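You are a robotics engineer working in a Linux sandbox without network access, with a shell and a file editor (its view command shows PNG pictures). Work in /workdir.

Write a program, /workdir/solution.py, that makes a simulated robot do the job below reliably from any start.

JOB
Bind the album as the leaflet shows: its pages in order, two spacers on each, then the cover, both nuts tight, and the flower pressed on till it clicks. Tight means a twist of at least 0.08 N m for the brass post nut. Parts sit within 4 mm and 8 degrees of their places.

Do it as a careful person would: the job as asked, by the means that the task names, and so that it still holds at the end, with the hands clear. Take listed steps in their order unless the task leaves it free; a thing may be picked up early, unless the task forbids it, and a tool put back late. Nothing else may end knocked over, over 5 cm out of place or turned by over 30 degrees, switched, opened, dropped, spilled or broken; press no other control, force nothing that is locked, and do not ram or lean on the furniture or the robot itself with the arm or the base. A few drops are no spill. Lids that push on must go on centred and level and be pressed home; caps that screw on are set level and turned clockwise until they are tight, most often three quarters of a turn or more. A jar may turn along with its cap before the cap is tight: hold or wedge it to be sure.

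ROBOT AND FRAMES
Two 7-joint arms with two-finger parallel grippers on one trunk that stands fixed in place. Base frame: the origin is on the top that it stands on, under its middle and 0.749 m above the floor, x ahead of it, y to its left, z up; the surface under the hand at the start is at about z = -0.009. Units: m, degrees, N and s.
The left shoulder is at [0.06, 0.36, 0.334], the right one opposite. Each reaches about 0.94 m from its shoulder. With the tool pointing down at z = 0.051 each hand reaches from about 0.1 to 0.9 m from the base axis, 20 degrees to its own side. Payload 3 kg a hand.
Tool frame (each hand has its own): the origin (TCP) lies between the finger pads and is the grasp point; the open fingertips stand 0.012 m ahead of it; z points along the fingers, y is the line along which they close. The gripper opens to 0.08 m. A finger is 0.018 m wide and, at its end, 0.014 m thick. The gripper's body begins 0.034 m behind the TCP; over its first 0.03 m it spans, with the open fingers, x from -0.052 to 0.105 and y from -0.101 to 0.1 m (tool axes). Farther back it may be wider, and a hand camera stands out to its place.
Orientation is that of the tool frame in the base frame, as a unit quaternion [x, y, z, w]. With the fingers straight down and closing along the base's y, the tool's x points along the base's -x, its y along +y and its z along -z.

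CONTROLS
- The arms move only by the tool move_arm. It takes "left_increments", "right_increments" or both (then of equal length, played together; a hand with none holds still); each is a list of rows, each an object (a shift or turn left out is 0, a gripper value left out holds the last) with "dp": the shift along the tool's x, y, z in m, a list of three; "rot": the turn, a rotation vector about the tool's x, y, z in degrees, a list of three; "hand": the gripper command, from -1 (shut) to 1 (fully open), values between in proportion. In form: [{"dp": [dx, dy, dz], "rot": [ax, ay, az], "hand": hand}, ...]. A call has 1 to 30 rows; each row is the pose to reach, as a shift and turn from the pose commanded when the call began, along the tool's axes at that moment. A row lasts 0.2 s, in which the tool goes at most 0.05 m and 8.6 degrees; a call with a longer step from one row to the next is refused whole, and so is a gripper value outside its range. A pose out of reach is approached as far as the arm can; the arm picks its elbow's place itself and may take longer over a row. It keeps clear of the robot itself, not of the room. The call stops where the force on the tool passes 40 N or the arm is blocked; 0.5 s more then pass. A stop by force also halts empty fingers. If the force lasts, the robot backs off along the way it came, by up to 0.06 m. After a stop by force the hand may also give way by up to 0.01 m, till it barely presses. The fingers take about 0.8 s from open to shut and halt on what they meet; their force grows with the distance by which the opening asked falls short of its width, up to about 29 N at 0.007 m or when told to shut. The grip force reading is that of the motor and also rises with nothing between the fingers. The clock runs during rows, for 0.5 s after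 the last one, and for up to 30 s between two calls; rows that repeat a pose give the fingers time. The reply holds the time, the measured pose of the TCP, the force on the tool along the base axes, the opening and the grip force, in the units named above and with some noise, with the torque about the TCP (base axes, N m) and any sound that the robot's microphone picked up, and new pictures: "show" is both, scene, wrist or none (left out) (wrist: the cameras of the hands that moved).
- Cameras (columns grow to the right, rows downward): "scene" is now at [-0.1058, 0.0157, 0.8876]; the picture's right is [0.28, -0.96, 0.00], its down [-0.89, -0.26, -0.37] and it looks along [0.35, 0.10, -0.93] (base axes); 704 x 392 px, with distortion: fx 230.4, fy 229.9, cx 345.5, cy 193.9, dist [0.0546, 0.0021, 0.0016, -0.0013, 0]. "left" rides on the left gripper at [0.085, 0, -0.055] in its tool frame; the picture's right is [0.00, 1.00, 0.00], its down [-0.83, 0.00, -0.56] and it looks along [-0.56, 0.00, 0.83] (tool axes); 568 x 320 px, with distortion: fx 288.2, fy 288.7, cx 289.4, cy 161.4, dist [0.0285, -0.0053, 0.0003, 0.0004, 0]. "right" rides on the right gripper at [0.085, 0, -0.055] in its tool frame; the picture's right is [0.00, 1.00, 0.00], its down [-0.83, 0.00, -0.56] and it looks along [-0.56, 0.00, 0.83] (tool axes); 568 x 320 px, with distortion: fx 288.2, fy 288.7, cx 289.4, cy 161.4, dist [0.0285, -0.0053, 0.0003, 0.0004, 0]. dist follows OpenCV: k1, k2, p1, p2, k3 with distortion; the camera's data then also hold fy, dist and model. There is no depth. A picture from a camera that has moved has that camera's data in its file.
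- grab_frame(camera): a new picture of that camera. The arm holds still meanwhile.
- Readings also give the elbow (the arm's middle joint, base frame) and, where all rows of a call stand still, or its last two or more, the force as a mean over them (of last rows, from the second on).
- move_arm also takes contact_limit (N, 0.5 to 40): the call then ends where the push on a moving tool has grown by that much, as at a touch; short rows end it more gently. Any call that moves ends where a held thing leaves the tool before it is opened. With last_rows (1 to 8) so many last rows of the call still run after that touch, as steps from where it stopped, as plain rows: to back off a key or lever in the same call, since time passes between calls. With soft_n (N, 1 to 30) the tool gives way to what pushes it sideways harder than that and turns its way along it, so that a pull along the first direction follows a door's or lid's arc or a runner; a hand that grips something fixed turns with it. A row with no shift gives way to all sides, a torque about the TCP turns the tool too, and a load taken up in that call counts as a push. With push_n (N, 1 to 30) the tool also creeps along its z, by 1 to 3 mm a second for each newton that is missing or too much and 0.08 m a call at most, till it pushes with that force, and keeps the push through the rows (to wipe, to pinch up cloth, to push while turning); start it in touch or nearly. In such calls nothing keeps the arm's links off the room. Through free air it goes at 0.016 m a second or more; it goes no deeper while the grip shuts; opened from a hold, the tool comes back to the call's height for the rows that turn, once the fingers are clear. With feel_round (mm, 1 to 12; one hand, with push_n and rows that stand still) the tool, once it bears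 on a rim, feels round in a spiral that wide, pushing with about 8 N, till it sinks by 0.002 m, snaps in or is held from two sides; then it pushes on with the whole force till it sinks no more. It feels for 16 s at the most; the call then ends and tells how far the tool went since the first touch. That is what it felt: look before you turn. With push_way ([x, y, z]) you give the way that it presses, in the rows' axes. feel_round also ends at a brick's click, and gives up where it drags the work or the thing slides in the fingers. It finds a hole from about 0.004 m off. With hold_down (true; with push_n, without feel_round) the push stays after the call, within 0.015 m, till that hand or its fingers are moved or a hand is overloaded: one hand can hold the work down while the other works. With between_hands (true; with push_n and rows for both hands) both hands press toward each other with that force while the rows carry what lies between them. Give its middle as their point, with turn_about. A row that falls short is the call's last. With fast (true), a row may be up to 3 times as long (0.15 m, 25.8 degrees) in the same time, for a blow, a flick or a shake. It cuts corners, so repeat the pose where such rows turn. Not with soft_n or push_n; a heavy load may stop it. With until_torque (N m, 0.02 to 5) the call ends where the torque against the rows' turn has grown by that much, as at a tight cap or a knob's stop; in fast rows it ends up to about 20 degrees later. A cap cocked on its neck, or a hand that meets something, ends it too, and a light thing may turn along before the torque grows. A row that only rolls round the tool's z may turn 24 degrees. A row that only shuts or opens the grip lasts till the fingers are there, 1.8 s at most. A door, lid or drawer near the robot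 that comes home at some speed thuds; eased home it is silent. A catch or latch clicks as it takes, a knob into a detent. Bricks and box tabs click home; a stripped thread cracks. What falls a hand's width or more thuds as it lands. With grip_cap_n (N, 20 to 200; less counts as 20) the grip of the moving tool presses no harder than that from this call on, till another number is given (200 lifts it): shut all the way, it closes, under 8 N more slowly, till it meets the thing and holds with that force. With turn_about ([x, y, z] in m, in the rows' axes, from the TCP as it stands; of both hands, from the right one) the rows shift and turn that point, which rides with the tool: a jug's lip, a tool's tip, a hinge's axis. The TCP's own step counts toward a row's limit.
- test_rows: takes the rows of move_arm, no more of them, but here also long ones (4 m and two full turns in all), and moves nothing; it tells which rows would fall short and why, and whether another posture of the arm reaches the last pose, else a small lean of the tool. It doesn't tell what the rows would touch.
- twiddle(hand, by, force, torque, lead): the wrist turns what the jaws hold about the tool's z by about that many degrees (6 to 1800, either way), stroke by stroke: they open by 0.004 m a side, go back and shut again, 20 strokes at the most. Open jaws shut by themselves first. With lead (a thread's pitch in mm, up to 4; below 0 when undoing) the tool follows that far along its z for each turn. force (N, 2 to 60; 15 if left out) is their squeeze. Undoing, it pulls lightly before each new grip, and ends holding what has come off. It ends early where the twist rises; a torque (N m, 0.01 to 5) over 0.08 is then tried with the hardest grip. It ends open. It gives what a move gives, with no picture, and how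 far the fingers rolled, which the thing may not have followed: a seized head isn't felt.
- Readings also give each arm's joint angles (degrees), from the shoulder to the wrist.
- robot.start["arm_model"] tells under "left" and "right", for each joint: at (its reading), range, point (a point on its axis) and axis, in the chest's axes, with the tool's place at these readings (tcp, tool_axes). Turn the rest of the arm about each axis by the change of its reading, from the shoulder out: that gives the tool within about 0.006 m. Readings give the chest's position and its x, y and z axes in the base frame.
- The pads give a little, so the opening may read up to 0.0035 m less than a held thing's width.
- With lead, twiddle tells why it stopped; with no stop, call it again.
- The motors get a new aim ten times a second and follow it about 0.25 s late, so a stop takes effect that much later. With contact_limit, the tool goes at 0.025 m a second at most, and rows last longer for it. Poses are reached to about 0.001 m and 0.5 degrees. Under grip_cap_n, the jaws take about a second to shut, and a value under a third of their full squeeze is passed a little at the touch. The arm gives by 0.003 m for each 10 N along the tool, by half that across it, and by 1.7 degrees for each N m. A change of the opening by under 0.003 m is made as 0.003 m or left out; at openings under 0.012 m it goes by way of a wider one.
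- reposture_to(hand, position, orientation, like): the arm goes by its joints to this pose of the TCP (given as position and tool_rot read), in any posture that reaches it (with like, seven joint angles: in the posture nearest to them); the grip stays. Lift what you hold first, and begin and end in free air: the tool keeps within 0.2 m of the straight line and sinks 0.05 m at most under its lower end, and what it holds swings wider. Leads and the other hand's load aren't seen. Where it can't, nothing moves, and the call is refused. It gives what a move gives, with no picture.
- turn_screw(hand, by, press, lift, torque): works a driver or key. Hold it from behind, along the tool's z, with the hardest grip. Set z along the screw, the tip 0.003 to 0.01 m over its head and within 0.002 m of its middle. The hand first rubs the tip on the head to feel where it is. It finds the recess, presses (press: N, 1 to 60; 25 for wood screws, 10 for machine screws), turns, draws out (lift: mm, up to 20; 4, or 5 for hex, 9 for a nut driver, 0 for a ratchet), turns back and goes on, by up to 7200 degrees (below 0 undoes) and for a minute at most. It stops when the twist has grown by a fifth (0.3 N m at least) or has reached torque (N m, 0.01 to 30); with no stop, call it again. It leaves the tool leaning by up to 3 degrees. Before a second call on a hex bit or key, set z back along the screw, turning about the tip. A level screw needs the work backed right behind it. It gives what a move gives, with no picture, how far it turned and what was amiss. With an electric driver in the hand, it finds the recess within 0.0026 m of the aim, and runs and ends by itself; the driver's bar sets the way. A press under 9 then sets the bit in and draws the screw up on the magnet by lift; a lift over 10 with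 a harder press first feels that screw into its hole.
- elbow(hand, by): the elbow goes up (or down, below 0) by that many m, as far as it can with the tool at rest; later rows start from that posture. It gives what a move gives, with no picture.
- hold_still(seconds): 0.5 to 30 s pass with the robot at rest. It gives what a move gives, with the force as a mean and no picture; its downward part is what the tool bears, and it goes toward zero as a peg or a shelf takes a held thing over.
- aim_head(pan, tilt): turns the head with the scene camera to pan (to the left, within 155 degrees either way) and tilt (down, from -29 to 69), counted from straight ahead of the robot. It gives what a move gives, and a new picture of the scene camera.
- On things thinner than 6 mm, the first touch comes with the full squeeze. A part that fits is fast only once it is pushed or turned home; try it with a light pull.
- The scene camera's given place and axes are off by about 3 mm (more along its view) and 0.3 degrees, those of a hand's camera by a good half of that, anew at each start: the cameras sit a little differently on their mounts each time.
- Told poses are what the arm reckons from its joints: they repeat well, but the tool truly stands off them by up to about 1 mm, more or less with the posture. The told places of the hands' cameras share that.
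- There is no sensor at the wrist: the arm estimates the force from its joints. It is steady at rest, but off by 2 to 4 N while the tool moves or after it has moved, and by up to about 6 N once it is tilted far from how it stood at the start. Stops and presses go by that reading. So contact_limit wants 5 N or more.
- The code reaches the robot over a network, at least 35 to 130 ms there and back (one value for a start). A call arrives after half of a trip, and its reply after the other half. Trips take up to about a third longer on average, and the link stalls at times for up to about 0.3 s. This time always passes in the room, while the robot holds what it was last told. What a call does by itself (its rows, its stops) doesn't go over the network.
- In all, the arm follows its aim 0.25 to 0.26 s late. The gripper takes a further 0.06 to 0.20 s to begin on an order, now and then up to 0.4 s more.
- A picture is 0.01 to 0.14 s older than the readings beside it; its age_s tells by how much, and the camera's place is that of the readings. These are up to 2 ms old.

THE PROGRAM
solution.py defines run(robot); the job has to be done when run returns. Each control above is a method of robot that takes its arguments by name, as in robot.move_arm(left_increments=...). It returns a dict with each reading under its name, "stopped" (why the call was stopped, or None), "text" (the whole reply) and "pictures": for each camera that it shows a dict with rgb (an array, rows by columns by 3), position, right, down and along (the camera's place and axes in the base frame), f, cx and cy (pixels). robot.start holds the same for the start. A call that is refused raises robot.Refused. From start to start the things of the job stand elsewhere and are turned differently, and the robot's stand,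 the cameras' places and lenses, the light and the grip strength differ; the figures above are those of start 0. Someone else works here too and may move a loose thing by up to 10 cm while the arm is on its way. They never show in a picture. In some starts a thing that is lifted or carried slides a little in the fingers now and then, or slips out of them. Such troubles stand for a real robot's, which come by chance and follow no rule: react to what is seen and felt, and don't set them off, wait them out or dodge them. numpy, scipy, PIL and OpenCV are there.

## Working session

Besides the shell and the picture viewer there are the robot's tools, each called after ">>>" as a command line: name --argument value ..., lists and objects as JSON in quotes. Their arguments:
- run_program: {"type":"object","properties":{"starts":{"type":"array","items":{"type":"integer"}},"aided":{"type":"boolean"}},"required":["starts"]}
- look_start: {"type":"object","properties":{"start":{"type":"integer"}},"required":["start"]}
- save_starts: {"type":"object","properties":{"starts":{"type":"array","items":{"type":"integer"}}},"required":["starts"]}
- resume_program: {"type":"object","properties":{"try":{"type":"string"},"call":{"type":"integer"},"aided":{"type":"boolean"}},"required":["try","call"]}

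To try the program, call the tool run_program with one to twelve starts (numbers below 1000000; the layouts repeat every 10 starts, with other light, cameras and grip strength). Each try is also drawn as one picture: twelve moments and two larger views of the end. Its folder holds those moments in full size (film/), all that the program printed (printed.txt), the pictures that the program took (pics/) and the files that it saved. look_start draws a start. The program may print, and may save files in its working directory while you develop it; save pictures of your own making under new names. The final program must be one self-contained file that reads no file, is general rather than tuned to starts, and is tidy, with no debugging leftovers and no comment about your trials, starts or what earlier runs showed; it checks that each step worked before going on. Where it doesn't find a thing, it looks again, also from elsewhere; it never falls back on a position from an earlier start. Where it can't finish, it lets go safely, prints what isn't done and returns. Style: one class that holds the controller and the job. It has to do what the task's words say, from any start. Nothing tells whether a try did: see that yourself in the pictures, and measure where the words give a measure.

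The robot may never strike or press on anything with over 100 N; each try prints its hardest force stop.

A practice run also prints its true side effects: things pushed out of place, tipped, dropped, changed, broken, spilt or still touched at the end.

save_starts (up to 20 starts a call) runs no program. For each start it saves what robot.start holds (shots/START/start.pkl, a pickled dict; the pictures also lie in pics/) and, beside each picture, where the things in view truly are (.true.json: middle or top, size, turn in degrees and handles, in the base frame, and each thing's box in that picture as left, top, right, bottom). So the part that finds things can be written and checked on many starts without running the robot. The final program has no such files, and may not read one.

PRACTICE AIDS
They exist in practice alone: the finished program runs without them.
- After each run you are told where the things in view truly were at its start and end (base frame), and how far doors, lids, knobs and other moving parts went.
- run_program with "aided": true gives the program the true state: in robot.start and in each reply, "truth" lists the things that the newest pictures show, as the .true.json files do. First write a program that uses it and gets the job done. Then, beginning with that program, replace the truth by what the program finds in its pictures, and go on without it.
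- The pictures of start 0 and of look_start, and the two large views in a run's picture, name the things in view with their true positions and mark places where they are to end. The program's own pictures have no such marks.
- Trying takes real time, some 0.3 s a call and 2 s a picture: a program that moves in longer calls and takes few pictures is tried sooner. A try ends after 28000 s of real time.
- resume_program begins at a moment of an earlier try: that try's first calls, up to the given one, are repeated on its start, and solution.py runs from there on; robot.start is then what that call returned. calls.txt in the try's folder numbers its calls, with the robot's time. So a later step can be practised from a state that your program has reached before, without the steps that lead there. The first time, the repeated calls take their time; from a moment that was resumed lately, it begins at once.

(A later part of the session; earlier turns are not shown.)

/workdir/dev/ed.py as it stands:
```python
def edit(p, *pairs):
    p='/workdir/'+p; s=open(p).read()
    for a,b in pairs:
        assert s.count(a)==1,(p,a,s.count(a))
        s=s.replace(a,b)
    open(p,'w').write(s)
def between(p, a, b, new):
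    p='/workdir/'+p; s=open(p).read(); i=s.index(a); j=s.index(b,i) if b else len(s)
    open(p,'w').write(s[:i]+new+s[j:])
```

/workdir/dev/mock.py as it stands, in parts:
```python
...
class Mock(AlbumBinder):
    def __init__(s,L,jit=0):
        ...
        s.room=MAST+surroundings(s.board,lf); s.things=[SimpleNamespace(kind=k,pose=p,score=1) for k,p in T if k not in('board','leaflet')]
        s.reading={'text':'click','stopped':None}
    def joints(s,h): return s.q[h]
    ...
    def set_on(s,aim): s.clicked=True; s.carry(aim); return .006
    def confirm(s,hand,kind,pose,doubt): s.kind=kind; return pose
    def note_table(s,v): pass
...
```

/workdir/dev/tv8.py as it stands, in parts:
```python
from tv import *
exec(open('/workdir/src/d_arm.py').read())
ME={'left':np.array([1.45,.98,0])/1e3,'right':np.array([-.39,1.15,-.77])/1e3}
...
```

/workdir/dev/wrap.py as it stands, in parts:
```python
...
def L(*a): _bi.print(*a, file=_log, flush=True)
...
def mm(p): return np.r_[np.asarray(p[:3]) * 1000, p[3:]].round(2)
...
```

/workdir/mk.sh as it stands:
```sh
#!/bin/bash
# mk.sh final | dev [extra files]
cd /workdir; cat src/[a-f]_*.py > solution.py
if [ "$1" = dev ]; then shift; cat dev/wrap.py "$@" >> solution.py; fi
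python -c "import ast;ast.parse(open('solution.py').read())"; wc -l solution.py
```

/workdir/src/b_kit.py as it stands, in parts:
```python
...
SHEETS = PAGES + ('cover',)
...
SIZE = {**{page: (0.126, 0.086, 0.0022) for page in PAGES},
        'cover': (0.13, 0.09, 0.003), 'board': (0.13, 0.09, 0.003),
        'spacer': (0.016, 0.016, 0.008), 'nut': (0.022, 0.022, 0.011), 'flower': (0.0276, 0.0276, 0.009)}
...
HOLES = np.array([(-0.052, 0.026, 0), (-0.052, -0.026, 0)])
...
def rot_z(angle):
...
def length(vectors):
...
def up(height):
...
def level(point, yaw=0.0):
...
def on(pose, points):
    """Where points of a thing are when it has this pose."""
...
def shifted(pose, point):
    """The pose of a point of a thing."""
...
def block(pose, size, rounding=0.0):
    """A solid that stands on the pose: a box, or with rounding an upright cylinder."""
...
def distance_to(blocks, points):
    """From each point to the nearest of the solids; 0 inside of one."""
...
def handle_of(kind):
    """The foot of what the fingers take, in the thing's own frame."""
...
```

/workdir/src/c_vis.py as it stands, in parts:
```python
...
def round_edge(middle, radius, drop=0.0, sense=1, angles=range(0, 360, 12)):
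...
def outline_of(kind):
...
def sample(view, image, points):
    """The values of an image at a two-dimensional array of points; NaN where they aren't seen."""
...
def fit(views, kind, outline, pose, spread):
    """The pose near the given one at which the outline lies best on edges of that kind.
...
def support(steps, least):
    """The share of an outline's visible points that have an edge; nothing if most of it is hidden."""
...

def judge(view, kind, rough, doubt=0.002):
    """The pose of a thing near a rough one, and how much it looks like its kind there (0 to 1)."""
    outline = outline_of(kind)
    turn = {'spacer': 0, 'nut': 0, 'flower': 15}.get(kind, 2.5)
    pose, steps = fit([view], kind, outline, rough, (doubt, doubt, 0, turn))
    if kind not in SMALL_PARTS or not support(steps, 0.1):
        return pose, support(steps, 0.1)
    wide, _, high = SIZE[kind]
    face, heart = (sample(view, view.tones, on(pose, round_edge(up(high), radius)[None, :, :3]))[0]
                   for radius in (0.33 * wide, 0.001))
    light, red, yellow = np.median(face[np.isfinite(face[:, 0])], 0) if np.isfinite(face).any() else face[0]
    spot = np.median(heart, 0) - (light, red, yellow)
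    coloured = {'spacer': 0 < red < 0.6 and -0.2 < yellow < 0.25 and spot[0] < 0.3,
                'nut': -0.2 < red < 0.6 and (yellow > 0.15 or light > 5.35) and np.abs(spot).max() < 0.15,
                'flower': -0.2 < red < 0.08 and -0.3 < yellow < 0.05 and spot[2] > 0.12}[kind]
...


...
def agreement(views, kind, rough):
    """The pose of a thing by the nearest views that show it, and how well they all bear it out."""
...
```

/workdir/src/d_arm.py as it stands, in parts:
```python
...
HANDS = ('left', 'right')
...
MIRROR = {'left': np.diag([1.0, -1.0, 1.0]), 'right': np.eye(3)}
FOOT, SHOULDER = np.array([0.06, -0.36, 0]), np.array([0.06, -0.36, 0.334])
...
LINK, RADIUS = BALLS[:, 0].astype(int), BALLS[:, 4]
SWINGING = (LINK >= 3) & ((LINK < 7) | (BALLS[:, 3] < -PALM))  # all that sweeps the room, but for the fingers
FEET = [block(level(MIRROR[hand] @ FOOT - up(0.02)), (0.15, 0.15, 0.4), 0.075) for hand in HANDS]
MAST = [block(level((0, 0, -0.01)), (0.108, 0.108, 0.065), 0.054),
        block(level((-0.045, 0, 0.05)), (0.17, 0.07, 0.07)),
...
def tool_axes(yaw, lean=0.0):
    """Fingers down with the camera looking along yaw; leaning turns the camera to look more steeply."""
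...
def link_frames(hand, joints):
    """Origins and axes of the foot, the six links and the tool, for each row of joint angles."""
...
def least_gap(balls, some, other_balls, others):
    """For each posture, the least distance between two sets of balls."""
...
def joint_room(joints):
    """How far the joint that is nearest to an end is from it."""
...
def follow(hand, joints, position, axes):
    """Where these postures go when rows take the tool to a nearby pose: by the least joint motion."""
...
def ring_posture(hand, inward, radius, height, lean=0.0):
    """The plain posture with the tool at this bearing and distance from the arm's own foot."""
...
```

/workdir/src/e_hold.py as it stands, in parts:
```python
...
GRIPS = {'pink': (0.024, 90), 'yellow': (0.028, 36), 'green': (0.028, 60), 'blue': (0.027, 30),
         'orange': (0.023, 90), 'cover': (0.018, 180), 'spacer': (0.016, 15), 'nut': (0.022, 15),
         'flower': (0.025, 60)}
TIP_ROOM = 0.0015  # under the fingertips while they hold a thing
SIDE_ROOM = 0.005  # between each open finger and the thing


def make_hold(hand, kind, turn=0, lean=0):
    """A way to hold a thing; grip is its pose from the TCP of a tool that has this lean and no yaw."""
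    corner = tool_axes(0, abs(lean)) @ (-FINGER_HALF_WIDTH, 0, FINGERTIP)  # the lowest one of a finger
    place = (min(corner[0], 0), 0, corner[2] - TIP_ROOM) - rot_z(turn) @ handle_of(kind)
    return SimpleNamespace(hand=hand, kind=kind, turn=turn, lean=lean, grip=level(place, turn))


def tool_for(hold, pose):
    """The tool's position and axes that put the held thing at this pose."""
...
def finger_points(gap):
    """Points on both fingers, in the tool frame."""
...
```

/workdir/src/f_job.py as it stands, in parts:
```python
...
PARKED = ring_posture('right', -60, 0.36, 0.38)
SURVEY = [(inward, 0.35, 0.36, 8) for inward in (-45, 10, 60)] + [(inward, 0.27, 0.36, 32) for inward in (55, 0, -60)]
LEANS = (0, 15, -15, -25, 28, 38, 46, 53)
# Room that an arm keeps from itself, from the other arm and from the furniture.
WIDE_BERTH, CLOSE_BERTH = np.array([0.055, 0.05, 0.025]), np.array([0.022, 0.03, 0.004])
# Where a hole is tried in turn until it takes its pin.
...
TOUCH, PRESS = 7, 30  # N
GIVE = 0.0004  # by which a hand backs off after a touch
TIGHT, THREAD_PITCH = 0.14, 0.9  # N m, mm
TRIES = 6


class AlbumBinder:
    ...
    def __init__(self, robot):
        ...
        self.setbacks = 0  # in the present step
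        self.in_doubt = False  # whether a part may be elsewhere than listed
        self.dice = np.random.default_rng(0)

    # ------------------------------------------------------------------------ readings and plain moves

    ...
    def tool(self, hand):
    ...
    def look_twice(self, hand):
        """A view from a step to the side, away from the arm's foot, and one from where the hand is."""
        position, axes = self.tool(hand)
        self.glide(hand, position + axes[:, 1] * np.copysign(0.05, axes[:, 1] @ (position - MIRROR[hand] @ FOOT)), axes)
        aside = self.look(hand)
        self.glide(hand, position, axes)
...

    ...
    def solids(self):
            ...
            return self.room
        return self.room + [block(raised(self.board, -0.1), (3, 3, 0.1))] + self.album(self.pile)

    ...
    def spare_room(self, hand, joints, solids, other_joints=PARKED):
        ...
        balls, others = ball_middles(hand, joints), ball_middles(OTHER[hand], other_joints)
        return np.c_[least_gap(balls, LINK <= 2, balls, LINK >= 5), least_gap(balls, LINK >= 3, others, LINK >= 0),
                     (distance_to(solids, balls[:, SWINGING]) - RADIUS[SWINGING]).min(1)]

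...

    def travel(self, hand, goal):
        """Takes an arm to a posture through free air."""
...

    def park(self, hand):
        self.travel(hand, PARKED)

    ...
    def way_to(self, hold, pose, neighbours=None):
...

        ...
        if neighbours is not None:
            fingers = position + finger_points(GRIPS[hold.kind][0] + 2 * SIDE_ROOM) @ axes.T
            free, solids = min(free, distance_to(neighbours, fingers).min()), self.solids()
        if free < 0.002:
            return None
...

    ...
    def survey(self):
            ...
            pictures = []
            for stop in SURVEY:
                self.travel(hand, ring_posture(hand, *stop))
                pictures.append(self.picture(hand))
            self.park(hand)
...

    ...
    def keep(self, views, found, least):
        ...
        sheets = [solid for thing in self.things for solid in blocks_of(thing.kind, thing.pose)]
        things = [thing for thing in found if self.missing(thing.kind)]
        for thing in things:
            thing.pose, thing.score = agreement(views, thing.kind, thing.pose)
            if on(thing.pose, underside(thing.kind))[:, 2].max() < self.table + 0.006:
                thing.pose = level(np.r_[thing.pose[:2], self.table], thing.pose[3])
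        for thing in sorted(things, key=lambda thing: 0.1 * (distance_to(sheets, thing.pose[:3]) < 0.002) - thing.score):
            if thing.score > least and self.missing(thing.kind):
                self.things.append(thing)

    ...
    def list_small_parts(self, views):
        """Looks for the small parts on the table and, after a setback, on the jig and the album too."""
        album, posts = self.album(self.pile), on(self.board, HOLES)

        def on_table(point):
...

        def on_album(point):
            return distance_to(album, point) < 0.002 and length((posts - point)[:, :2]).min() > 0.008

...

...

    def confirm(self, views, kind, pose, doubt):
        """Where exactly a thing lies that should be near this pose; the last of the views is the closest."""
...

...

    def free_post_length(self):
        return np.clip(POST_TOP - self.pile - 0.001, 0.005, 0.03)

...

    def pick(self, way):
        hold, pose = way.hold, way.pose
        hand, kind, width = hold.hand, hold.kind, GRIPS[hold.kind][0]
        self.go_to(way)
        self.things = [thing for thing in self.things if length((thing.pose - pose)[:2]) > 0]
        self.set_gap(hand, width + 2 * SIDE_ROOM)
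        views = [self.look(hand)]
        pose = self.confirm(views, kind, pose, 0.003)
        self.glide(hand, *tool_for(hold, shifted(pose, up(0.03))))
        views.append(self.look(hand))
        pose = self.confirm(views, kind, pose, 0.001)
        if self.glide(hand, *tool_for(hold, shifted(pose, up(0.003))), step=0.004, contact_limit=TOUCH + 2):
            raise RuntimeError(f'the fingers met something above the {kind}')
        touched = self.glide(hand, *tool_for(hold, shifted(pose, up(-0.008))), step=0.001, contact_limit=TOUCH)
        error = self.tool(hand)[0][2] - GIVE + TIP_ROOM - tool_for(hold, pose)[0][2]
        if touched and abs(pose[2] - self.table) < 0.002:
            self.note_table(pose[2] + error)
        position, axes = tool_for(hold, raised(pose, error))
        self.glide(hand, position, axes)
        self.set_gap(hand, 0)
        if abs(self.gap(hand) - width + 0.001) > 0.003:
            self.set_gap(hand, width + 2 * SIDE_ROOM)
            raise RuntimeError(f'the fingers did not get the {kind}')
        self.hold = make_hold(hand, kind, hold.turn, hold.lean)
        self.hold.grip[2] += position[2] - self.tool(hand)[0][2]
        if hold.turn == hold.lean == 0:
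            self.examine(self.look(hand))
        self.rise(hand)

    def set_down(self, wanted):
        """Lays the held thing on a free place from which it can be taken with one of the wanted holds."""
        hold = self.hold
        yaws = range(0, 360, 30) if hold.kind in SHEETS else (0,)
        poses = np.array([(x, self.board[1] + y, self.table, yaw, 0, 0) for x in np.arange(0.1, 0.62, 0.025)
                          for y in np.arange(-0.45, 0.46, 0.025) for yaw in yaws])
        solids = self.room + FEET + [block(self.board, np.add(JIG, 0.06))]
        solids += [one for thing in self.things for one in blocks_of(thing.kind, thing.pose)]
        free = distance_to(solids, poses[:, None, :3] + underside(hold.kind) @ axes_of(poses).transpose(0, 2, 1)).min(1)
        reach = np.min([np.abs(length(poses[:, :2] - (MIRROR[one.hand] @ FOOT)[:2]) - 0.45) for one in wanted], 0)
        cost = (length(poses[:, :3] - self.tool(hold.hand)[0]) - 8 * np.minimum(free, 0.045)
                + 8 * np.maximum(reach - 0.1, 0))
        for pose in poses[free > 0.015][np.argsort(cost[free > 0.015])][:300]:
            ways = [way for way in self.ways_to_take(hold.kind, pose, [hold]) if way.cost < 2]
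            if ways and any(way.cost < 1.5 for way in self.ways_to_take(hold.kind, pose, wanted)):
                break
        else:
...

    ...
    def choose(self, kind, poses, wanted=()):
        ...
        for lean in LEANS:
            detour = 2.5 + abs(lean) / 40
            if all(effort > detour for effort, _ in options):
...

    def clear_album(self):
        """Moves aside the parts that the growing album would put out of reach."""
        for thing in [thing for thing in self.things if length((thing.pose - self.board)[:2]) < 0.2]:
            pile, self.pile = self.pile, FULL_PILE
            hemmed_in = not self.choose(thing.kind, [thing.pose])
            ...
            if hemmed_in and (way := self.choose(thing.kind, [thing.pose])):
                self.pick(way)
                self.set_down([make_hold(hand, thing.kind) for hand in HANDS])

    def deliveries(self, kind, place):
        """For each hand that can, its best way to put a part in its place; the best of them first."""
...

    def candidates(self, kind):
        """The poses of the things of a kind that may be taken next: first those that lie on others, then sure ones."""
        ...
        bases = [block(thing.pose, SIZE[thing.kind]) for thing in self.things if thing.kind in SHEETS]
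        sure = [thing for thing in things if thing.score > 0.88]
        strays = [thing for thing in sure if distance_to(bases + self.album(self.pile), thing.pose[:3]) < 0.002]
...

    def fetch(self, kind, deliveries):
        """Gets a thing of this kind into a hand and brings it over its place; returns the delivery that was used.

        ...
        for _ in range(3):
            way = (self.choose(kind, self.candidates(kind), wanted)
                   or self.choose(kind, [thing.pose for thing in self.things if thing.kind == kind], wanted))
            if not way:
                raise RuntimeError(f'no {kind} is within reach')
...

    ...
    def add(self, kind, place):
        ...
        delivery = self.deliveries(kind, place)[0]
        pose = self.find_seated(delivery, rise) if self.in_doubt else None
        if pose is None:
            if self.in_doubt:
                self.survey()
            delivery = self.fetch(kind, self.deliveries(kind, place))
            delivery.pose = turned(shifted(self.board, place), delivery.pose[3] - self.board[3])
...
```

```bash
cd /workdir; cp -r src src_v2; python - <<'E'
import sys; sys.path.insert(0,'dev')
from ed import *
edit('src/e_hold.py',
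("SIDE_ROOM = 0.005  # between each open finger and the thing\n",
 "SIDE_ROOM = 0.005  # between each open finger and the thing\n"
 "# The corners of the gripper's body that come down when it leans.\n"
 "HEELS = np.array([(x, y, -0.0465) for x in (-0.052, 0.1) for y in (-0.024, -0.012, 0, 0.012, 0.024)])\n"),
("""    place = (min(corner[0], 0), 0, corner[2] - TIP_ROOM) - rot_z(turn) @ handle_of(kind)
""","""    lowest = min(corner[2], *HEELS @ tool_axes(0, lean)[2])
    place = (min(corner[0], 0), 0, lowest - TIP_ROOM) - rot_z(turn) @ handle_of(kind)
"""))
edit('src/c_vis.py',
("""def judge(view, kind, rough, doubt=0.002):
    \"\"\"The pose of a thing near a rough one, and how much it looks like its kind there (0 to 1).\"\"\"
    outline = outline_of(kind)
    turn = {'spacer': 0, 'nut': 0, 'flower': 15}.get(kind, 2.5)
    pose, steps = fit([view], kind, outline, rough, (doubt, doubt, 0, turn))
""","""def locate(views, kind, rough, doubt, height_doubt=0.0):
    \"\"\"Fits the outline of a thing whose tilt is known.\"\"\"
    turn = {'spacer': 0, 'nut': 0, 'flower': 15}.get(kind, 2.5)
    return fit(views, kind, outline_of(kind), rough, (doubt, doubt, height_doubt, turn))


def ring_tone(view, pose, radius):
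    \"\"\"The usual tone on a ring around a pose.\"\"\"
    tones = sample(view, view.tones, on(pose, round_edge(up(0), radius)[None, :, :3]))[0]
    return np.nanmedian(tones, 0) if np.isfinite(tones).any() else tones[0]


def judge(view, kind, rough, doubt=0.002):
    \"\"\"The pose of a thing near a rough one, and how much it looks like its kind there (0 to 1).\"\"\"
    pose, steps = locate([view], kind, rough, doubt)
"""),
("""    face, heart = (sample(view, view.tones, on(pose, round_edge(up(high), radius)[None, :, :3]))[0]
                   for radius in (0.33 * wide, 0.001))
    light, red, yellow = np.median(face[np.isfinite(face[:, 0])], 0) if np.isfinite(face).any() else face[0]
    spot = np.median(heart, 0) - (light, red, yellow)
""","""    light, red, yellow = face = ring_tone(view, raised(pose, high), 0.33 * wide)
    spot = ring_tone(view, raised(pose, high), 0.001) - face
"""),
("'nut': -0.2 < red < 0.6 and (yellow > 0.15 or light > 5.35) and np.abs(spot).max() < 0.15,",
 "'nut': -0.2 < red < 0.7 and (yellow > 0.15 or light > 5.35) and all(abs(spot) < (0.25, 0.15, 0.15)),"))
edit('src/f_job.py',
("LEANS = (0, 15, -15, -25, 28, 38, 46, 53)","LEANS = (0, 15, -15, -25, 28, 38, 46, 52, 56)"),
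("np.array([0.022, 0.03, 0.004])","np.array([0.027, 0.04, 0.004])"),
("TRIES = 6\n","SURE = 0.88  # the score from which a sighted thing is taken for real\nTRIES = 8\n"),
("""        self.in_doubt = False  # whether a part may be elsewhere than listed
""","""        self.in_doubt = False  # whether a part may be elsewhere than listed
        self.brought = False  # whether the present step's part has been on its way to the album
        self.phantoms = []  # unsure sightings that a closer look did not bear out
"""),
("""        \"\"\"A view from a step to the side, away from the arm's foot, and one from where the hand is.\"\"\"
        position, axes = self.tool(hand)
        self.glide(hand, position + axes[:, 1] * np.copysign(0.05, axes[:, 1] @ (position - MIRROR[hand] @ FOOT)), axes)
""","""        \"\"\"A view from a step to the roomier side, and one from where the hand is.\"\"\"
        position, axes = self.tool(hand)
        sides = position + np.outer((-0.05, 0.05), axes[:, 1])
        joints = follow(hand, np.tile(self.joints(hand), (2, 1)), sides, axes)
        room = np.c_[self.spare_room(hand, joints, self.room) - CLOSE_BERTH, joint_room(joints) / 200].min(1)
        self.glide(hand, sides[room.argmax()], axes)
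"""),
("block(raised(self.board, -0.1), (3, 3, 0.1))","block(raised(self.board, -0.1), (3, 3, 0.096))"),
("""        return np.c_[least_gap(balls, LINK <= 2, balls, LINK >= 5), least_gap(balls, LINK >= 3, others, LINK >= 0),
""","""        return np.c_[least_gap(balls, SWINGING & (LINK >= 5), balls, LINK <= 2),
                     least_gap(balls, SWINGING, others, LINK >= 0),
"""),
("""            fingers = position + finger_points(GRIPS[hold.kind][0] + 2 * SIDE_ROOM) @ axes.T
            free, solids = min(free, distance_to(neighbours, fingers).min()), self.solids()
""","""            corners = position + np.vstack([HEELS, finger_points(GRIPS[hold.kind][0] + 2 * SIDE_ROOM)]) @ axes.T
            free, solids = min(free, distance_to(neighbours, corners).min()), self.solids()
"""),
("""            for stop in SURVEY:
                self.travel(hand, ring_posture(hand, *stop))
""","""            for stop in SURVEY + self.setbacks // 2 * SURVEY_SHIFT:
                self.travel(hand, ring_posture(hand, *stop))
"""),
("SURVEY = [(inward, 0.35, 0.36, 8) for inward in (-45, 10, 60)] + [(inward, 0.27, 0.36, 32) for inward in (55, 0, -60)]\n",
"""# From where a hand looks over the table (bearing, radius, height, lean), and how that changes with setbacks.
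SURVEY = np.array([(inward, 0.35, 0.36, 8) for inward in (-45, 10, 60)]
                  + [(inward, 0.27, 0.36, 32) for inward in (55, 0, -60)])
SURVEY_SHIFT = np.array([-8, 0.02, 0, 0])
"""),
("""        things = [thing for thing in found if self.missing(thing.kind)]
""","""        things = [thing for thing in found if self.missing(thing.kind)]
        barred = np.vstack([on(self.board, HOLES), *self.phantoms])
"""),
("""            if thing.score > least and self.missing(thing.kind):
""","""            loose = thing.kind in SHEETS or length((barred - thing.pose[:3])[:, :2]).min() > 0.008
            if loose and thing.score > least and self.missing(thing.kind):
"""),
("""        album, posts = self.album(self.pile), on(self.board, HOLES)
""","""        album = self.album(self.pile)
"""),
("distance_to(album, point) < 0.002 and length((posts - point)[:, :2]).min() > 0.008","distance_to(album, point) < 0.002"),
("detour = 2.5 + abs(lean) / 40","detour = 2.5 + abs(lean) / 40 + 0.3 * (lean == max(LEANS))"),
("""        for thing in [thing for thing in self.things if length((thing.pose - self.board)[:2]) < 0.2]:
""","""        for thing in [one for one in self.things if one.score > SURE and length((one.pose - self.board)[:2]) < 0.2]:
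"""),
("thing.score > 0.88","thing.score > SURE"),
("""        for pose in poses[free > 0.015][np.argsort(cost[free > 0.015])][:300]:
            ways = [way for way in self.ways_to_take(hold.kind, pose, [hold]) if way.cost < 2]
            if ways and any(way.cost < 1.5 for way in self.ways_to_take(hold.kind, pose, wanted)):
""","""        for rank, pose in enumerate(poses[free > 0.015][np.argsort(cost[free > 0.015])]):
            ways = [way for way in self.ways_to_take(hold.kind, pose, [hold]) if way.cost < 2.5 + rank / 200]
            if ways and any(way.cost < 1.5 + rank / 200 for way in self.ways_to_take(hold.kind, pose, wanted)):
"""),
("""                    self.pick(way)
                    self.go_to(delivery)
""","""                    self.pick(way)
                    self.brought = True
                    self.go_to(delivery)
"""),
("""        pose = self.find_seated(delivery, rise) if self.in_doubt else None
        if pose is None:
            if self.in_doubt:
                self.survey()
""","""        pose = self.find_seated(delivery, rise) if self.in_doubt and self.brought else None
        if pose is None:
            self.brought = False
            if self.in_doubt:
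                self.survey()
            if kind == 'spacer' and self.setbacks % 3 == 2 and not self.sure_things(kind):
                self.feel_for_spacer()
"""),
("        self.in_doubt = False\n        for self.setbacks","        self.in_doubt = self.brought = False\n        for self.setbacks"),
("""    def candidates(self, kind):""","""    def sure_things(self, kind):
        return [thing for thing in self.things if thing.kind == kind and thing.score > SURE]

    def candidates(self, kind):"""),
("        sure = [thing for thing in things if thing.score > SURE]\n","        sure = self.sure_things(kind)\n"),
)
between('src/f_job.py',"    def travel(","    def park(",'''    def swing(self, hand, joints, short=False):
        """Moves an arm to a posture by its joints. A refused swing is made in short parts, and those by rows."""
        position, axes = (part[0, 7] for part in link_frames(hand, joints))
        try:
            stopped = self.command('reposture_to', hand=hand, position=position.tolist(), like=joints.tolist(),
                                   orientation=Rotation.from_matrix(axes).as_quat().tolist())
        except self.robot.Refused:
            stopped = (self.glide(hand, position, axes) if short else
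                       any(self.swing(hand, part, True) for part in np.linspace(self.joints(hand), joints, 9)[1:]))
        return stopped or length(self.tool(hand)[0] - position) > 0.02

    def travel(self, hand, goal):
        """Takes an arm to a posture through free air."""
        if np.abs(goal - self.joints(hand)).max() > 3 and any(self.swing(hand, one) for one in self.route(hand, goal)):
            raise RuntimeError(f'the {hand} arm was stopped on its way')

''')
between('src/f_job.py',"    def confirm(","    def free_post_length(",'''    def confirm(self, views, kind, listed, doubt):
        """Where exactly a thing lies that should be near this pose; the last of the views is the closest."""
        pose = listed
        if pose[2] > self.table + 0.002:
            tilt = 2 * (kind in SHEETS)
            spread = (doubt, doubt, 0.001 * (kind in SHEETS or len(views) > 1), tilt, tilt, tilt)
            pose, _ = fit(views, kind, outline_of(kind), pose, spread)
        pose, steps = locate(views[-1:], kind, pose, doubt)
        if np.isnan(steps).mean() > 0.65:
            return listed
        if support(steps, 0.1) < 0.65 or length((pose - listed)[:2]) > 7 * doubt:
            raise RuntimeError(f'the {kind} is no longer where it was')
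        return pose

    def find_seated(self, delivery, rise):
        """The pose of a part that sits in its place, or at most this much higher; None if none does."""
        hand, kind, seat = delivery.hold.hand, delivery.hold.kind, delivery.pose
        self.go_to(delivery)
        if kind == 'spacer':  # it hides the page's colour, which shows between the posts
            view, between = self.look(hand), shifted(self.board, HOLES.mean(0) + up(seat[2] - self.table))
            return seat if length(ring_tone(view, seat, 0.006) - ring_tone(view, between, 0.006)) > 0.7 else None
        pose, steps = locate(self.look_twice(hand), kind, raised(seat, rise / 2), 0.0015, 0.001 + rise / 3)
        off = pose - seat
        return pose if support(steps, 0.15) > 0.6 and length(off[:2]) < 0.006 and -0.004 < off[2] < 0.005 + rise else None

''')
between('src/f_job.py',"    def pick(","    def set_down(",'''    def pick(self, way):
        hold, pose = way.hold, way.pose
        hand, kind = hold.hand, hold.kind
        self.go_to(way)
        thing = min(self.things, key=lambda one: length((one.pose - pose)[:2]))
        self.things = [one for one in self.things if one is not thing]
        self.phantoms += [pose[:3]] * bool(thing.score < SURE)
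        self.set_gap(hand, GRIPS[kind][0] + 2 * SIDE_ROOM)
        views = [self.look(hand)]
        pose = self.confirm(views, kind, pose, 0.003)
        self.glide(hand, *tool_for(hold, shifted(pose, up(0.03))))
        views.append(self.look(hand))
        if not self.grasp(hold, self.confirm(views, kind, pose, 0.001)):
            raise RuntimeError(f'the fingers did not get the {kind}')

    def grasp(self, hold, pose):
        """Feels down for what the thing lies on, shuts the fingers and rises. Tells whether they got it."""
        hand, kind, gap = hold.hand, hold.kind, self.gap(hold.hand)
        for _ in range(4):
            if self.glide(hand, *tool_for(hold, shifted(pose, up(0.003))), step=0.004, contact_limit=TOUCH + 2):
                raise RuntimeError(f'the fingers met something above the {kind}')
            touched = self.glide(hand, *tool_for(hold, shifted(pose, up(-0.008))), step=0.001, contact_limit=TOUCH)
            if touched or 'out of reach' not in self.reading['text']:
                break
            pose = pose - level(self.tool(hand)[1][:, 2] * (0.002, 0.002, 0))  # next to its foot an arm stays short
        error = self.tool(hand)[0][2] - GIVE + TIP_ROOM - tool_for(hold, pose)[0][2]
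        if touched and abs(pose[2] - self.table) < 0.002:
            self.note_table(pose[2] + error)
        position, axes = tool_for(hold, raised(pose, error))
        self.glide(hand, position, axes)
        self.set_gap(hand, 0)
        if abs(self.gap(hand) - GRIPS[kind][0] + 0.0015) > 0.003:
            self.set_gap(hand, gap)
        else:
            self.hold = make_hold(hand, kind, hold.turn, hold.lean)
            self.hold.grip[2] += position[2] - self.tool(hand)[0][2]
            if hold.turn == hold.lean == 0:
                self.examine(self.look(hand))
        self.rise(hand)
        return self.hold is not None

    def feel_for_spacer(self):
        """Feels for a missing spacer at the corners of the arms' base plates, which can hide so low a thing."""
        for hand, bearing in itertools.product(HANDS, (-45, 45)):
            way = self.choose('spacer', [level(MIRROR[hand] @ FOOT + rot_z(bearing) @ (PLATE_CORNER, 0, self.table))])
            if way:
                self.go_to(way)
                self.set_gap(way.hold.hand, 0.045)
                self.glide(way.hold.hand, *tool_for(way.hold, raised(way.pose, 0.03)))
                if self.grasp(way.hold, way.pose):
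                    return self.free_hands()

''')
edit('src/d_arm.py',("MAST = [","PLATE_CORNER = 0.115  # from an arm's foot to the middle of a corner of its base plate\nMAST = ["))
E
grep -h "'hand': -1.0" runs/015*/log.txt | grep -o "gap [0-9.]*" | awk '{printf "%.0f\n", $2*2000}' | sort -n | uniq -c | awk '{printf "%s:%s ", $2/2, $1}'
cd dev; sed -i 's/def confirm(s,hand,kind,pose,doubt)/def confirm(s,views,kind,pose,doubt)/' mock.py; export OMP_NUM_THREADS=1; (python mock.py 6 8 0 1 2 > /tmp/m1 2>&1 &  python mock.py 3 4 5 7 9 > /tmp/m2 2>&1; wait); cat /tmp/m1 /tmp/m2 | sed 's/spa:[lr](0.[0-4])//g; s/  */ /g'
```

```text
0:16 14.5:52 15:59 17:6 17.5:1 20.5:3 21:18 21.5:1 22:1 22.5:13 24:7 24.5:1 25:11 25.5:4 26:12 26.5:10 The album is bound.
L 6 cpu 70 rep 82 spa:l(1.8) > pin:l270(0.0) > pin:l(0.0) yel:l216/52(0.5) > yel:l(0.0) spa:l(2.0) gre:l(0.0) > spa:l/15(0.6) > blu:l(0.0) spa:r/-15(0.0) > spa:l/38(0.6) > ora:l(2.4) spa:l/56(0.9) > spa:l/28(2.8) > cov:l(0.3) nut:l(0.0) [-21 3 0 164 0 13 42] [-21 4 0 163 0 12 43] nut:l(0.0) [ -24 -2 0 172 0 10 -116] [ -24 -1 0 172 0 9 -116] flo:l(0.0)
The album is bound.
L 8 cpu 81 rep 95 pin:l(0.0) yel:l(1.3) spa:l(0.8) gre:r180/15(0.2) > gre:l(0.1) spa:l(1.6) spa:l/-15(0.5) > blu:l(0.0) spa:r/38(0.1) > spa:r/38(0.2) > ora:l180/38(0.2) > ora:l(0.0) spa:r/38(0.3) > spa:r/38(0.4) > cov:r/38(0.4) > cov:l(0.0) nut:r/15(0.1) > nut:r(0.0) [ 41 8 0 155 0 16 -27] [ 41 9 0 155 0 16 -27] nut:r/56(1.1) > nut:r(0.0) [ 46 4 0 162 0 14 -21] [ 46 5 0 162 0 13 -22] flo:r(0.0) > flo:l(0.0)
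The album is bound.
L 0 cpu 59 rep 107 pin:l(0.0) yel:l288/52(1.8) > yel:l(0.0) gre:l(1.0) blu:l240/46(0.8) > blu:l(0.0) spa:r(1.6) spa:l/-15(0.3) > ora:l90/15(0.5) > ora:l(1.4) spa:l/38(0.2) > spa:r/38(0.2) > cov:r(0.0) nut:r(0.0) [ 69 29 0 118 0 32 -182] [ 69 30 0 118 0 32 -182] nut:l(0.0) > nut:r(0.0) [ 73 26 0 123 0 30 -178] [ 73 27 0 123 0 30 -178] flo:r(2.2)
The album is bound.
L 1 cpu 65 rep 107 spa:r(0.7) > pin:l(0.0) yel:l(0.0) spa:r(0.8) gre:r(0.0) > gre:l(0.0) spa:l(1.8) spa:l/15(0.1) > blu:r210/-15(0.1) > blu:l(0.0) spa:r/28(0.3) > spa:r/28(0.4) > ora:l(0.3) spa:r/38(0.4) > spa:r/28(2.7) > spa:r(0.6) cov:l(0.0) nut:l(0.0) [ 50 18 0 139 0 23 -19] [ 50 18 0 139 0 23 -19] nut:r/38(0.1) > nut:r(0.0) [ 53 12 0 150 0 19 -188] [ 53 13 0 149 0 18 -188] flo:r/-25(0.6) > flo:r(0.0)
The album is bound.
L 2 cpu 50 rep 105 spa:l(0.9) > pin:l(0.9) yel:l/28(0.3) > yel:l(0.0) gre:l(0.2) blu:l60/28(0.3) > blu:l(0.0) > spa:r(2.7) ora:r(3.3) spa:l(1.0) > spa:l/52(3.0) > cov:l(0.3) nut:r(0.0) [ 64 37 0 105 0 39 -182] [ 64 37 0 104 0 38 -182] nut:l/-15(0.0) > nut:r(0.0) [ 63 34 5 110 -5 36 -174] [ 63 34 5 110 -5 36 -174] flo:l/-15(0.2) > flo:l(0.0)
The album is bound.
L 3 cpu 68 rep 117 pin:l(0.0) > pin:r(0.0) yel:l/28(0.3) > yel:r(0.0) spa:r(1.4) gre:r(0.0) spa:r(1.5) spa:r(2.9) blu:l330(0.0) > blu:r(0.4) spa:r(3.1) spa:l/46(0.7) > ora:l270(0.0) > ora:r(0.2) spa:r/-15(0.8) > spa:l/38(7.2) > cov:r(0.0) nut:l(0.0) [ 11 -1 0 170 0 11 -110] [ 11 0 0 170 0 10 -110] nut:l(0.0) > nut:r(0.0) [ 33 61 49 83 -50 59 34] [ 33 61 49 83 -50 59 34] flo:l/-25(0.7) > flo:r(0.0)
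The album is bound.
L 4 cpu 64 rep 100 spa:l/28(1.1) > pin:l(0.0) yel:l216/56(0.7) > yel:l(0.0) gre:l(0.0) blu:l(1.7) spa:r(1.0) ora:l270/15(0.2) > ora:l(0.0) spa:l(2.9) spa:l/56(3.4) > cov:l(0.0) nut:l/-15(0.4) > nut:l(0.0) [ 12 0 0 169 0 11 -78] [ 12 1 0 169 0 10 -78] nut:r/-25(1.4) > nut:r(0.0) [ 36 56 41 86 -42 55 -180] [ 36 56 41 86 -42 54 -180] flo:l(0.0) > flo:r(0.0)
The album is bound.
L 5 cpu 72 rep 83 spa:r(0.6) > pin:l(0.0) yel:l(0.0) gre:l(0.5) spa:l(2.2) spa:r/15(0.0) > blu:l30/28(0.5) > blu:l(0.0) spa:l/-15(0.5) > spa:l/-15(0.4) > ora:l(0.2) spa:r(3.6) spa:r/52(0.8) > cov:l(0.0) nut:l(0.0) [ 49 16 0 142 0 22 -17] [ 49 17 0 142 0 21 -17] nut:r/38(0.2) > nut:r(0.0) [ 54 13 0 147 0 20 -190] [ 54 14 0 147 0 19 -190] flo:r(0.0)
The album is bound.
L 7 cpu 63 rep 86 pin:l(0.0) yel:l216/52(0.5) > yel:l(0.0) gre:l(0.0) blu:l330/38(0.2) > blu:l(0.0) spa:l(1.0) spa:l/-15(0.5) > ora:r/-15(0.8) > ora:r(0.0) spa:l/-15(0.8) > spa:l(0.6) spa:l/38(0.3) > spa:r(0.6) cov:l(0.3) nut:l(0.0) [ 29 0 0 168 0 12 -33] [ 29 1 0 168 0 10 -33] nut:r(1.4) [ 67 31 0 114 0 34 -181] [ 67 32 0 114 0 34 -181] flo:r(0.0)
Trouble with the flower: no flower is within reach
Trouble with the flower: no flower is within reach
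Trouble with the flower: no flower is within reach
Trouble with the flower: no flower is within reach
Trouble with the flower: no flower is within reach
Trouble with the flower: no flower is within reach
Trouble with the flower: no flower is within reach
Trouble with the flower: no flower is within reach
Not done: the flower
L 9 cpu 95 rep 106 spa:r(0.8) > pin:r90/-15(0.4) > pin:l(0.0) yel:l(0.0) spa:l(1.7) gre:r60(0.0) > gre:l(0.0) spa:l/-15(0.4) > spa:r/28(0.2) > blu:r60(0.0) > blu:l(0.0) spa:r/28(0.1) > spa:r/38(0.7) > ora:l(0.7) spa:l/15(2.2) > spa:l(0.5) spa:r/38(2.3) > cov:r180(0.0) > cov:l(0.0) nut:r/28(0.4) > nut:r(0.0) [ 40 5 0 161 0 14 -29] [ 40 6 0 161 0 13 -29] nut:r/28(1.1) > nut:r(0.0) [ 45 0 0 168 0 12 -24] [ 45 2 0 168 0 11 -24]
```

```bash
cd /workdir; python - <<'E'
import sys; sys.path.insert(0,'dev')
from ed import *
edit('src/f_job.py',
("""        thing = min(self.things, key=lambda one: length((one.pose - pose)[:2]))
        self.things = [one for one in self.things if one is not thing]
        self.phantoms += [pose[:3]] * bool(thing.score < SURE)
""","""        self.things = [thing for thing in self.things if length((thing.pose - pose)[:2]) > 0]
"""),
("""            raise RuntimeError(f'the {kind} is no longer where it was')""","""            self.misses.append(listed)
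            raise RuntimeError(f'the {kind} is no longer where it was')"""),
("self.phantoms = []  # unsure sightings that a closer look did not bear out","self.misses = []  # poses at which a closer look found nothing"),
("""        barred = np.vstack([on(self.board, HOLES), *self.phantoms])
""",""),
("length((barred - thing.pose[:3])[:, :2])","length((on(self.board, HOLES) - thing.pose[:3])[:, :2])"),
("""            thing.pose, thing.score = agreement(views, thing.kind, thing.pose)
""","""            thing.pose, thing.score = agreement(views, thing.kind, thing.pose)
            thing.score -= 0.06 * sum(length((thing.pose - miss)[:2]) < 0.01 for miss in self.misses)
"""),
)
between('src/f_job.py',"    def candidates(","    def fetch(",'''    def candidates(self, kind):
        """Groups of poses of things of a kind, in the order to take them.

        First come those on sheets, then those beside the growing album, and unsure ones last."""
        sure = [thing.pose for thing in self.sure_things(kind)]
        sheets = [block(thing.pose, SIZE[thing.kind]) for thing in self.things if thing.kind in SHEETS]
        return ([pose for pose in sure if distance_to(sheets + self.album(self.pile), pose[:3]) < 0.002],
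                [pose for pose in sure if distance_to(self.album(self.pile), pose[:3]) < 0.06], sure,
                [thing.pose for thing in self.things if thing.kind == kind])

''')
edit('src/f_job.py',
("""            way = (self.choose(kind, self.candidates(kind), wanted)
                   or self.choose(kind, [thing.pose for thing in self.things if thing.kind == kind], wanted))
""","""            way = next(filter(None, (self.choose(kind, poses, wanted) for poses in self.candidates(kind))), None)
"""))
edit('dev/mock.py',("        s.reading={","        if L==9: s.things.append(SimpleNamespace(kind='flower',pose=level((.2,-.6,0)),score=1))\n        s.reading={"))
E
cd dev; export OMP_NUM_THREADS=1; (python mock.py 6 8 0 1 2 > /tmp/m1 2>&1 &  python mock.py 3 4 5 7 9 > /tmp/m2 2>&1; wait); cat /tmp/m1 /tmp/m2 | grep -v "is bound" | sed -E 's/\S+\((0\.[0-9]|1\.[0-4])\)//g; s/\[[^]]*\]//g; s/  */ /g; s/> />/g'
```

```text
L 6 cpu 71 rep 78 spa:l(1.8) >>spa:l(1.9) spa:l/28(2.8) >>>>>ora:l(2.4) >>
L 8 cpu 70 rep 95 >spa:l(1.6) >>>>>>>>>>
L 0 cpu 52 rep 108 spa:r(1.6) yel:l288/52(1.8) >>>>>>>flo:r(2.2)
L 1 cpu 56 rep 112 >spa:l(1.5) >>>>>>spa:r/28(2.7) >>>
L 2 cpu 48 rep 105 >>>>spa:r(2.7) ora:r(3.3) >spa:l/52(3.0) >>>
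L 3 cpu 58 rep 119 >>spa:r(2.9) spa:r(1.5) >spa:r(3.1) >>>spa:l/38(7.2) >>>
L 4 cpu 63 rep 107 >>spa:l/56(3.4) >>blu:l(1.7) >>>>
L 5 cpu 62 rep 83 >spa:l(2.2) >>>>spa:r(3.6) >>
L 7 cpu 52 rep 86 >>>>>>
L 9 cpu 74 rep 109 >>spa:l(1.7) spa:l(3.1) >>>>>>>>>>>
```

```bash
cd /workdir; cat > dev/x1.py <<'E'
def experiment(d):
    d.get_ready()
    if len(d.sure_things('spacer'))<10:
        L('FEEL'); d.feel_for_spacer(); L('FELT',len(d.sure_things('spacer')))
    for t in list(d.things):
        wanted=[w.hold for w in d.deliveries(t.kind,[s for s in d.steps if s[1]==t.kind][-1][2])]
        w=d.choose(t.kind,[t.pose],wanted)
        if w is None: L('NOWAY',t.kind,mm(t.pose)); continue
        if t.score>SURE and (w.cost>2.4 or w.hold.lean>40):
            try: d.pick(w); d.set_down(wanted); L('RESULT ok')
            except (RuntimeError,d.robot.Refused) as e: L('RESULT',e); d.free_hands()
E
./mk.sh dev dev/x1.py
```

```text
1453 solution.py
```

>>> run_program --starts '[46,38,33,34,32]' --aided true

```text
start 46: the program ran to its end; ended at 65 s after 37 calls; force stops 0; side effects: none; picture: runs/018_start46/film.png
truly, at the start (base frame, m): pink album page middle [0.414, 0.601, -0.005], turned -153.0 degrees; brown spacer middle [0.384, 0.331, -0.006], turned -46.0 degrees; brown spacer middle [0.295, 0.293, -0.006], turned -97.0 degrees; green album page middle [0.421, -0.052, -0.005], turned 177.0 degrees; brown spacer middle [0.345, 0.296, -0.006], turned 135.0 degrees; brown spacer middle [0.303, 0.527, -0.006], turned -56.0 degrees; blue album page middle [0.277, 0.776, -0.005], turned -113.0 degrees; brown spacer middle [0.447, 0.43, -0.006], turned 45.0 degrees; orange album page middle [0.207, 0.606, -0.005], turned 3.0 degrees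; teal front cover middle [0.429, 0.228, -0.004], turned -87.0 degrees; brass post nut middle [0.162, 0.004, -0.004], turned 67.0 degrees; brass post nut middle [0.561, 0.127, -0.004], turned 37.0 degrees; white flower middle [0.392, 0.094, -0.005], turned 15.0 degrees; teal back board middle [0.366, 0.434, 0.027], turned -92.0 degrees; album leaflet middle [0.601, 0.463, 0.123], turned -92.0 degrees
truly, at the end (base frame, m): pink album page middle [0.414, 0.601, -0.005], turned -153.0 degrees; brown spacer middle [0.384, 0.331, -0.006], turned -46.0 degrees; yellow album page middle [0.194, 0.456, -0.005], turned -107.0 degrees; brown spacer middle [0.295, 0.293, -0.006], turned -97.0 degrees; green album page middle [0.421, -0.052, -0.005], turned 177.0 degrees; brown spacer middle [0.345, 0.296, -0.006], turned 135.0 degrees; brown spacer middle [0.303, 0.527, -0.006], turned -56.0 degrees; blue album page middle [0.277, 0.776, -0.005], turned -113.0 degrees; brown spacer middle [0.447, 0.43, -0.006], turned 45.0 degrees; orange album page middle [0.207, 0.606, -0.005], turned 3.0 degrees; brown spacer middle [0.231, 0.323, -0.006], turned -29.0 degrees; teal front cover middle [0.429, 0.228, -0.004], turned -87.0 degrees; brass post nut middle [0.162, 0.004, -0.004], turned 67.0 degrees; brass post nut middle [0.561, 0.127, -0.004], turned 37.0 degrees; white flower middle [0.392, 0.094, -0.005], turned 15.0 degrees; long white divider middle [0.23, -0.783, 0.004], turned -92.0 degrees
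                             ~~~~~~~~~~~~~~~~~~^^^
  File "solution.py", line 942, in survey
    self.find_workplace(views)
    ~~~~~~~~~~~~~~~~~~~^^^^^^^
  File "solution.py", line 1010, in find_workplace
    raise RuntimeError('the leaflet is not in view')
RuntimeError: the leaflet is not in view

start 38: the program ran to its end; ended at 128 s after 62 calls; force stops 0; side effects: none; picture: runs/018_start38/film.png
truly, at the start (base frame, m): pink album page middle [0.482, 0.176, 0.002], turned 55.0 degrees; brown spacer middle [0.206, -0.283, 0.001], turned -86.0 degrees; yellow album page middle [0.072, -0.156, 0.002], turned 3.0 degrees; brown spacer middle [0.454, -0.084, 0.001], turned -22.0 degrees; brown spacer middle [0.482, -0.16, 0.001], turned -119.0 degrees; green album page middle [0.383, -0.48, 0.002], turned 155.0 degrees; brown spacer middle [0.211, -0.241, 0.001], turned -176.0 degrees; blue album page middle [0.259, 0.082, 0.002], turned 1.0 degrees; brown spacer middle [0.242, -0.38, 0.001], turned 147.0 degrees; orange album page middle [0.279, 0.288, 0.002], turned 153.0 degrees; brown spacer middle [0.23, -0.199, 0.001], turned -166.0 degrees; brown spacer middle [0.49, -0.209, 0.001], turned 86.0 degrees; teal front cover middle [0.36, -0.328, 0.002], turned -9.0 degrees; brass post nut middle [0.273, -0.556, 0.002], turned -175.0 degrees; white flower middle [0.393, -0.624, 0.001], turned -59.0 degrees; album leaflet middle [0.615, -0.165, 0.129], turned -88.0 degrees
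truly, at the end (base frame, m): pink album page middle [0.482, 0.176, 0.002], turned 55.0 degrees; brown spacer middle [0.206, -0.283, 0.001], turned -86.0 degrees; brown spacer middle [0.32, -0.032, 0.001], turned 70.0 degrees; yellow album page middle [0.072, -0.156, 0.002], turned 3.0 degrees; green album page middle [0.383, -0.48, 0.002], turned 155.0 degrees; brown spacer middle [0.147, -0.502, 0.001], turned -142.0 degrees; brown spacer middle [0.211, -0.241, 0.001], turned -176.0 degrees; blue album page middle [0.259, 0.082, 0.002], turned 1.0 degrees; brown spacer middle [0.221, -0.463, 0.001], turned 86.0 degrees; brown spacer middle [0.242, -0.38, 0.001], turned 147.0 degrees; orange album page middle [0.279, 0.288, 0.002], turned 153.0 degrees; brown spacer middle [0.23, -0.199, 0.001], turned -166.0 degrees; teal front cover middle [0.36, -0.328, 0.002], turned -9.0 degrees; brass post nut middle [0.273, -0.556, 0.002], turned -175.0 degrees; brass post nut middle [0.326, -0.597, 0.002], turned -161.0 degrees; white flower middle [0.393, -0.624, 0.001], turned -59.0 degrees

start 33: the program ran to its end; ended at 231 s after 119 calls; force stops 0; side effects: none; picture: runs/018_start33/film.png
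truly, at the start (base frame, m): pink album page middle [0.495, 0.648, 0.004], turned 13.0 degrees; brown spacer middle [0.381, 0.362, 0.003], turned -61.0 degrees; brown spacer middle [0.148, 0.255, 0.003], turned 115.0 degrees; yellow album page middle [0.239, 0.438, 0.004], turned 19.0 degrees; brown spacer middle [0.233, 0.138, 0.003], turned 118.0 degrees; brown spacer middle [0.091, 0.117, 0.003], turned 53.0 degrees; green album page middle [0.401, -0.19, 0.004], turned 13.0 degrees; brown spacer middle [0.199, 0.313, 0.003], turned 134.0 degrees; brown spacer middle [0.259, -0.106, 0.003], turned -160.0 degrees; blue album page middle [0.303, 0.666, 0.004], turned 18.0 degrees; brown spacer middle [0.193, 0.248, 0.003], turned -106.0 degrees; brown spacer middle [0.294, -0.13, 0.003], turned 29.0 degrees; orange album page middle [0.445, 0.448, 0.004], turned -93.0 degrees; brown spacer middle [0.227, -0.062, 0.003], turned 66.0 degrees; brown spacer middle [0.438, 0.163, 0.003], turned -104.0 degrees; teal front cover middle [0.354, 0.063, 0.004], turned 61.0 degrees
truly, at the end (base frame, m): brown spacer middle [0.176, 0.175, 0.003], turned -137.0 degrees; brown spacer middle [0.225, 0.075, 0.003], turned 55.0 degrees; yellow album page middle [0.239, 0.438, 0.004], turned 19.0 degrees; brown spacer middle [0.233, 0.138, 0.003], turned 118.0 degrees; brown spacer middle [0.125, 0.125, 0.003], turned 53.0 degrees; brown spacer middle [0.131, 0.298, 0.003], turned 143.0 degrees; brown spacer middle [0.193, 0.248, 0.003], turned -106.0 degrees; brown spacer middle [0.438, 0.163, 0.003], turned -104.0 degrees; teal front cover middle [0.354, 0.063, 0.004], turned 61.0 degrees; brass post nut middle [0.209, -0.126, 0.004], turned 34.0 degrees; teal back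 board middle [0.341, 0.248, 0.036], turned -96.0 degrees; brass corner cap middle [0.194, -0.297, 0.004], turned -96.0 degrees; brass corner cap middle [0.249, -0.303, 0.004], turned -96.0 degrees; brass corner cap middle [0.303, -0.309, 0.004], turned -96.0 degrees; brass corner cap middle [0.358, -0.315, 0.004], turned -96.0 degrees; teal shadow case middle [0.232, -0.715, 0.029], turned -96.0 degrees

start 34: the program ran to its end; ended at 157 s after 75 calls; force stops 0; side effects: none; picture: runs/018_start34/film.png
truly, at the start (base frame, m): pink album page middle [0.521, 0.648, 0.002], turned -137.0 degrees; green album page middle [0.537, -0.149, 0.002], turned 161.0 degrees; orange album page middle [0.341, 0.494, 0.002], turned -88.0 degrees; teal front cover middle [0.392, 0.031, 0.003], turned -81.0 degrees; brass post nut middle [0.136, -0.179, 0.003], turned 79.0 degrees; brass post nut middle [0.184, 0.302, 0.003], turned 5.0 degrees; white flower middle [0.34, -0.249, 0.002], turned 49.0 degrees; album leaflet middle [0.612, 0.297, 0.13], turned -87.0 degrees; teal back board middle [0.351, 0.243, 0.034], turned -90.0 degrees
truly, at the end (base frame, m): pink album page middle [0.521, 0.648, 0.002], turned -137.0 degrees; yellow album page middle [0.224, 0.427, 0.002], turned -142.0 degrees; brown spacer middle [0.207, 0.182, 0.001], turned 156.0 degrees; green album page middle [0.537, -0.149, 0.002], turned 161.0 degrees; brown spacer middle [0.125, 0.116, 0.001], turned -153.0 degrees; brown spacer middle [0.165, 0.176, 0.001], turned -76.0 degrees; orange album page middle [0.341, 0.494, 0.002], turned -88.0 degrees; teal front cover middle [0.392, 0.031, 0.003], turned -81.0 degrees; brass post nut middle [0.136,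 -0.179, 0.003], turned 79.0 degrees; brass post nut middle [0.261, 0.359, 0.003], turned 1.0 degrees; white flower middle [0.34, -0.249, 0.002], turned 49.0 degrees; teal back board middle [0.351, 0.243, 0.034], turned -90.0 degrees; album leaflet middle [0.612, 0.297, 0.13], turned -87.0 degrees; teal shadow case middle [0.353, -0.727, 0.027], turned -90.0 degrees; white glazed frame middle [0.353, -0.469, 0.003], turned -89.0 degrees

start 32: the program ran to its end; ended at 182 s after 84 calls; force stops 0; side effects: none; picture: runs/018_start32/film.png
truly, at the start (base frame, m): pink album page middle [0.419, 0.423, -0.004], turned -133.0 degrees; yellow album page middle [0.252, 0.336, -0.004], turned 9.0 degrees; green album page middle [0.351, -0.273, -0.004], turned 141.0 degrees; blue album page middle [0.256, 0.47, -0.004], turned 90.0 degrees; orange album page middle [0.11, 0.179, -0.004], turned -126.0 degrees; teal front cover middle [0.372, -0.012, -0.003], turned -83.0 degrees; brass post nut middle [0.338, -0.129, -0.003], turned 97.0 degrees; brass post nut middle [0.222, -0.208, -0.003], turned 45.0 degrees; white flower middle [0.225, -0.267, -0.004], turned -166.0 degrees; album leaflet middle [0.565, 0.097, 0.124], turned -87.0 degrees; teal back board middle [0.318, 0.17, 0.028], turned -89.0 degrees
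truly, at the end (base frame, m): pink album page middle [0.419, 0.423, -0.004], turned -133.0 degrees; yellow album page middle [0.252, 0.336, -0.004], turned 9.0 degrees; green album page middle [0.351, -0.273, -0.004], turned 141.0 degrees; blue album page middle [0.256, 0.47, -0.004], turned 90.0 degrees; orange album page middle [0.06, 0.128, -0.004], turned -127.0 degrees; brown spacer middle [0.15, -0.03, -0.005], turned -65.0 degrees; teal front cover middle [0.372, -0.012, -0.003], turned -83.0 degrees; brass post nut middle [0.222, -0.208, -0.003], turned 45.0 degrees; white flower middle [0.225, -0.267, -0.004], turned -166.0 degrees; teal back board middle [0.318, 0.17, 0.028], turned -89.0 degrees; album leaflet middle [0.565, 0.097, 0.124], turned -87.0 degrees; teal shadow case middle [0.343, -0.8, 0.021], turned -89.0 degrees; white glazed frame middle [0.337, -0.542, -0.003], turned -88.0 degrees
```

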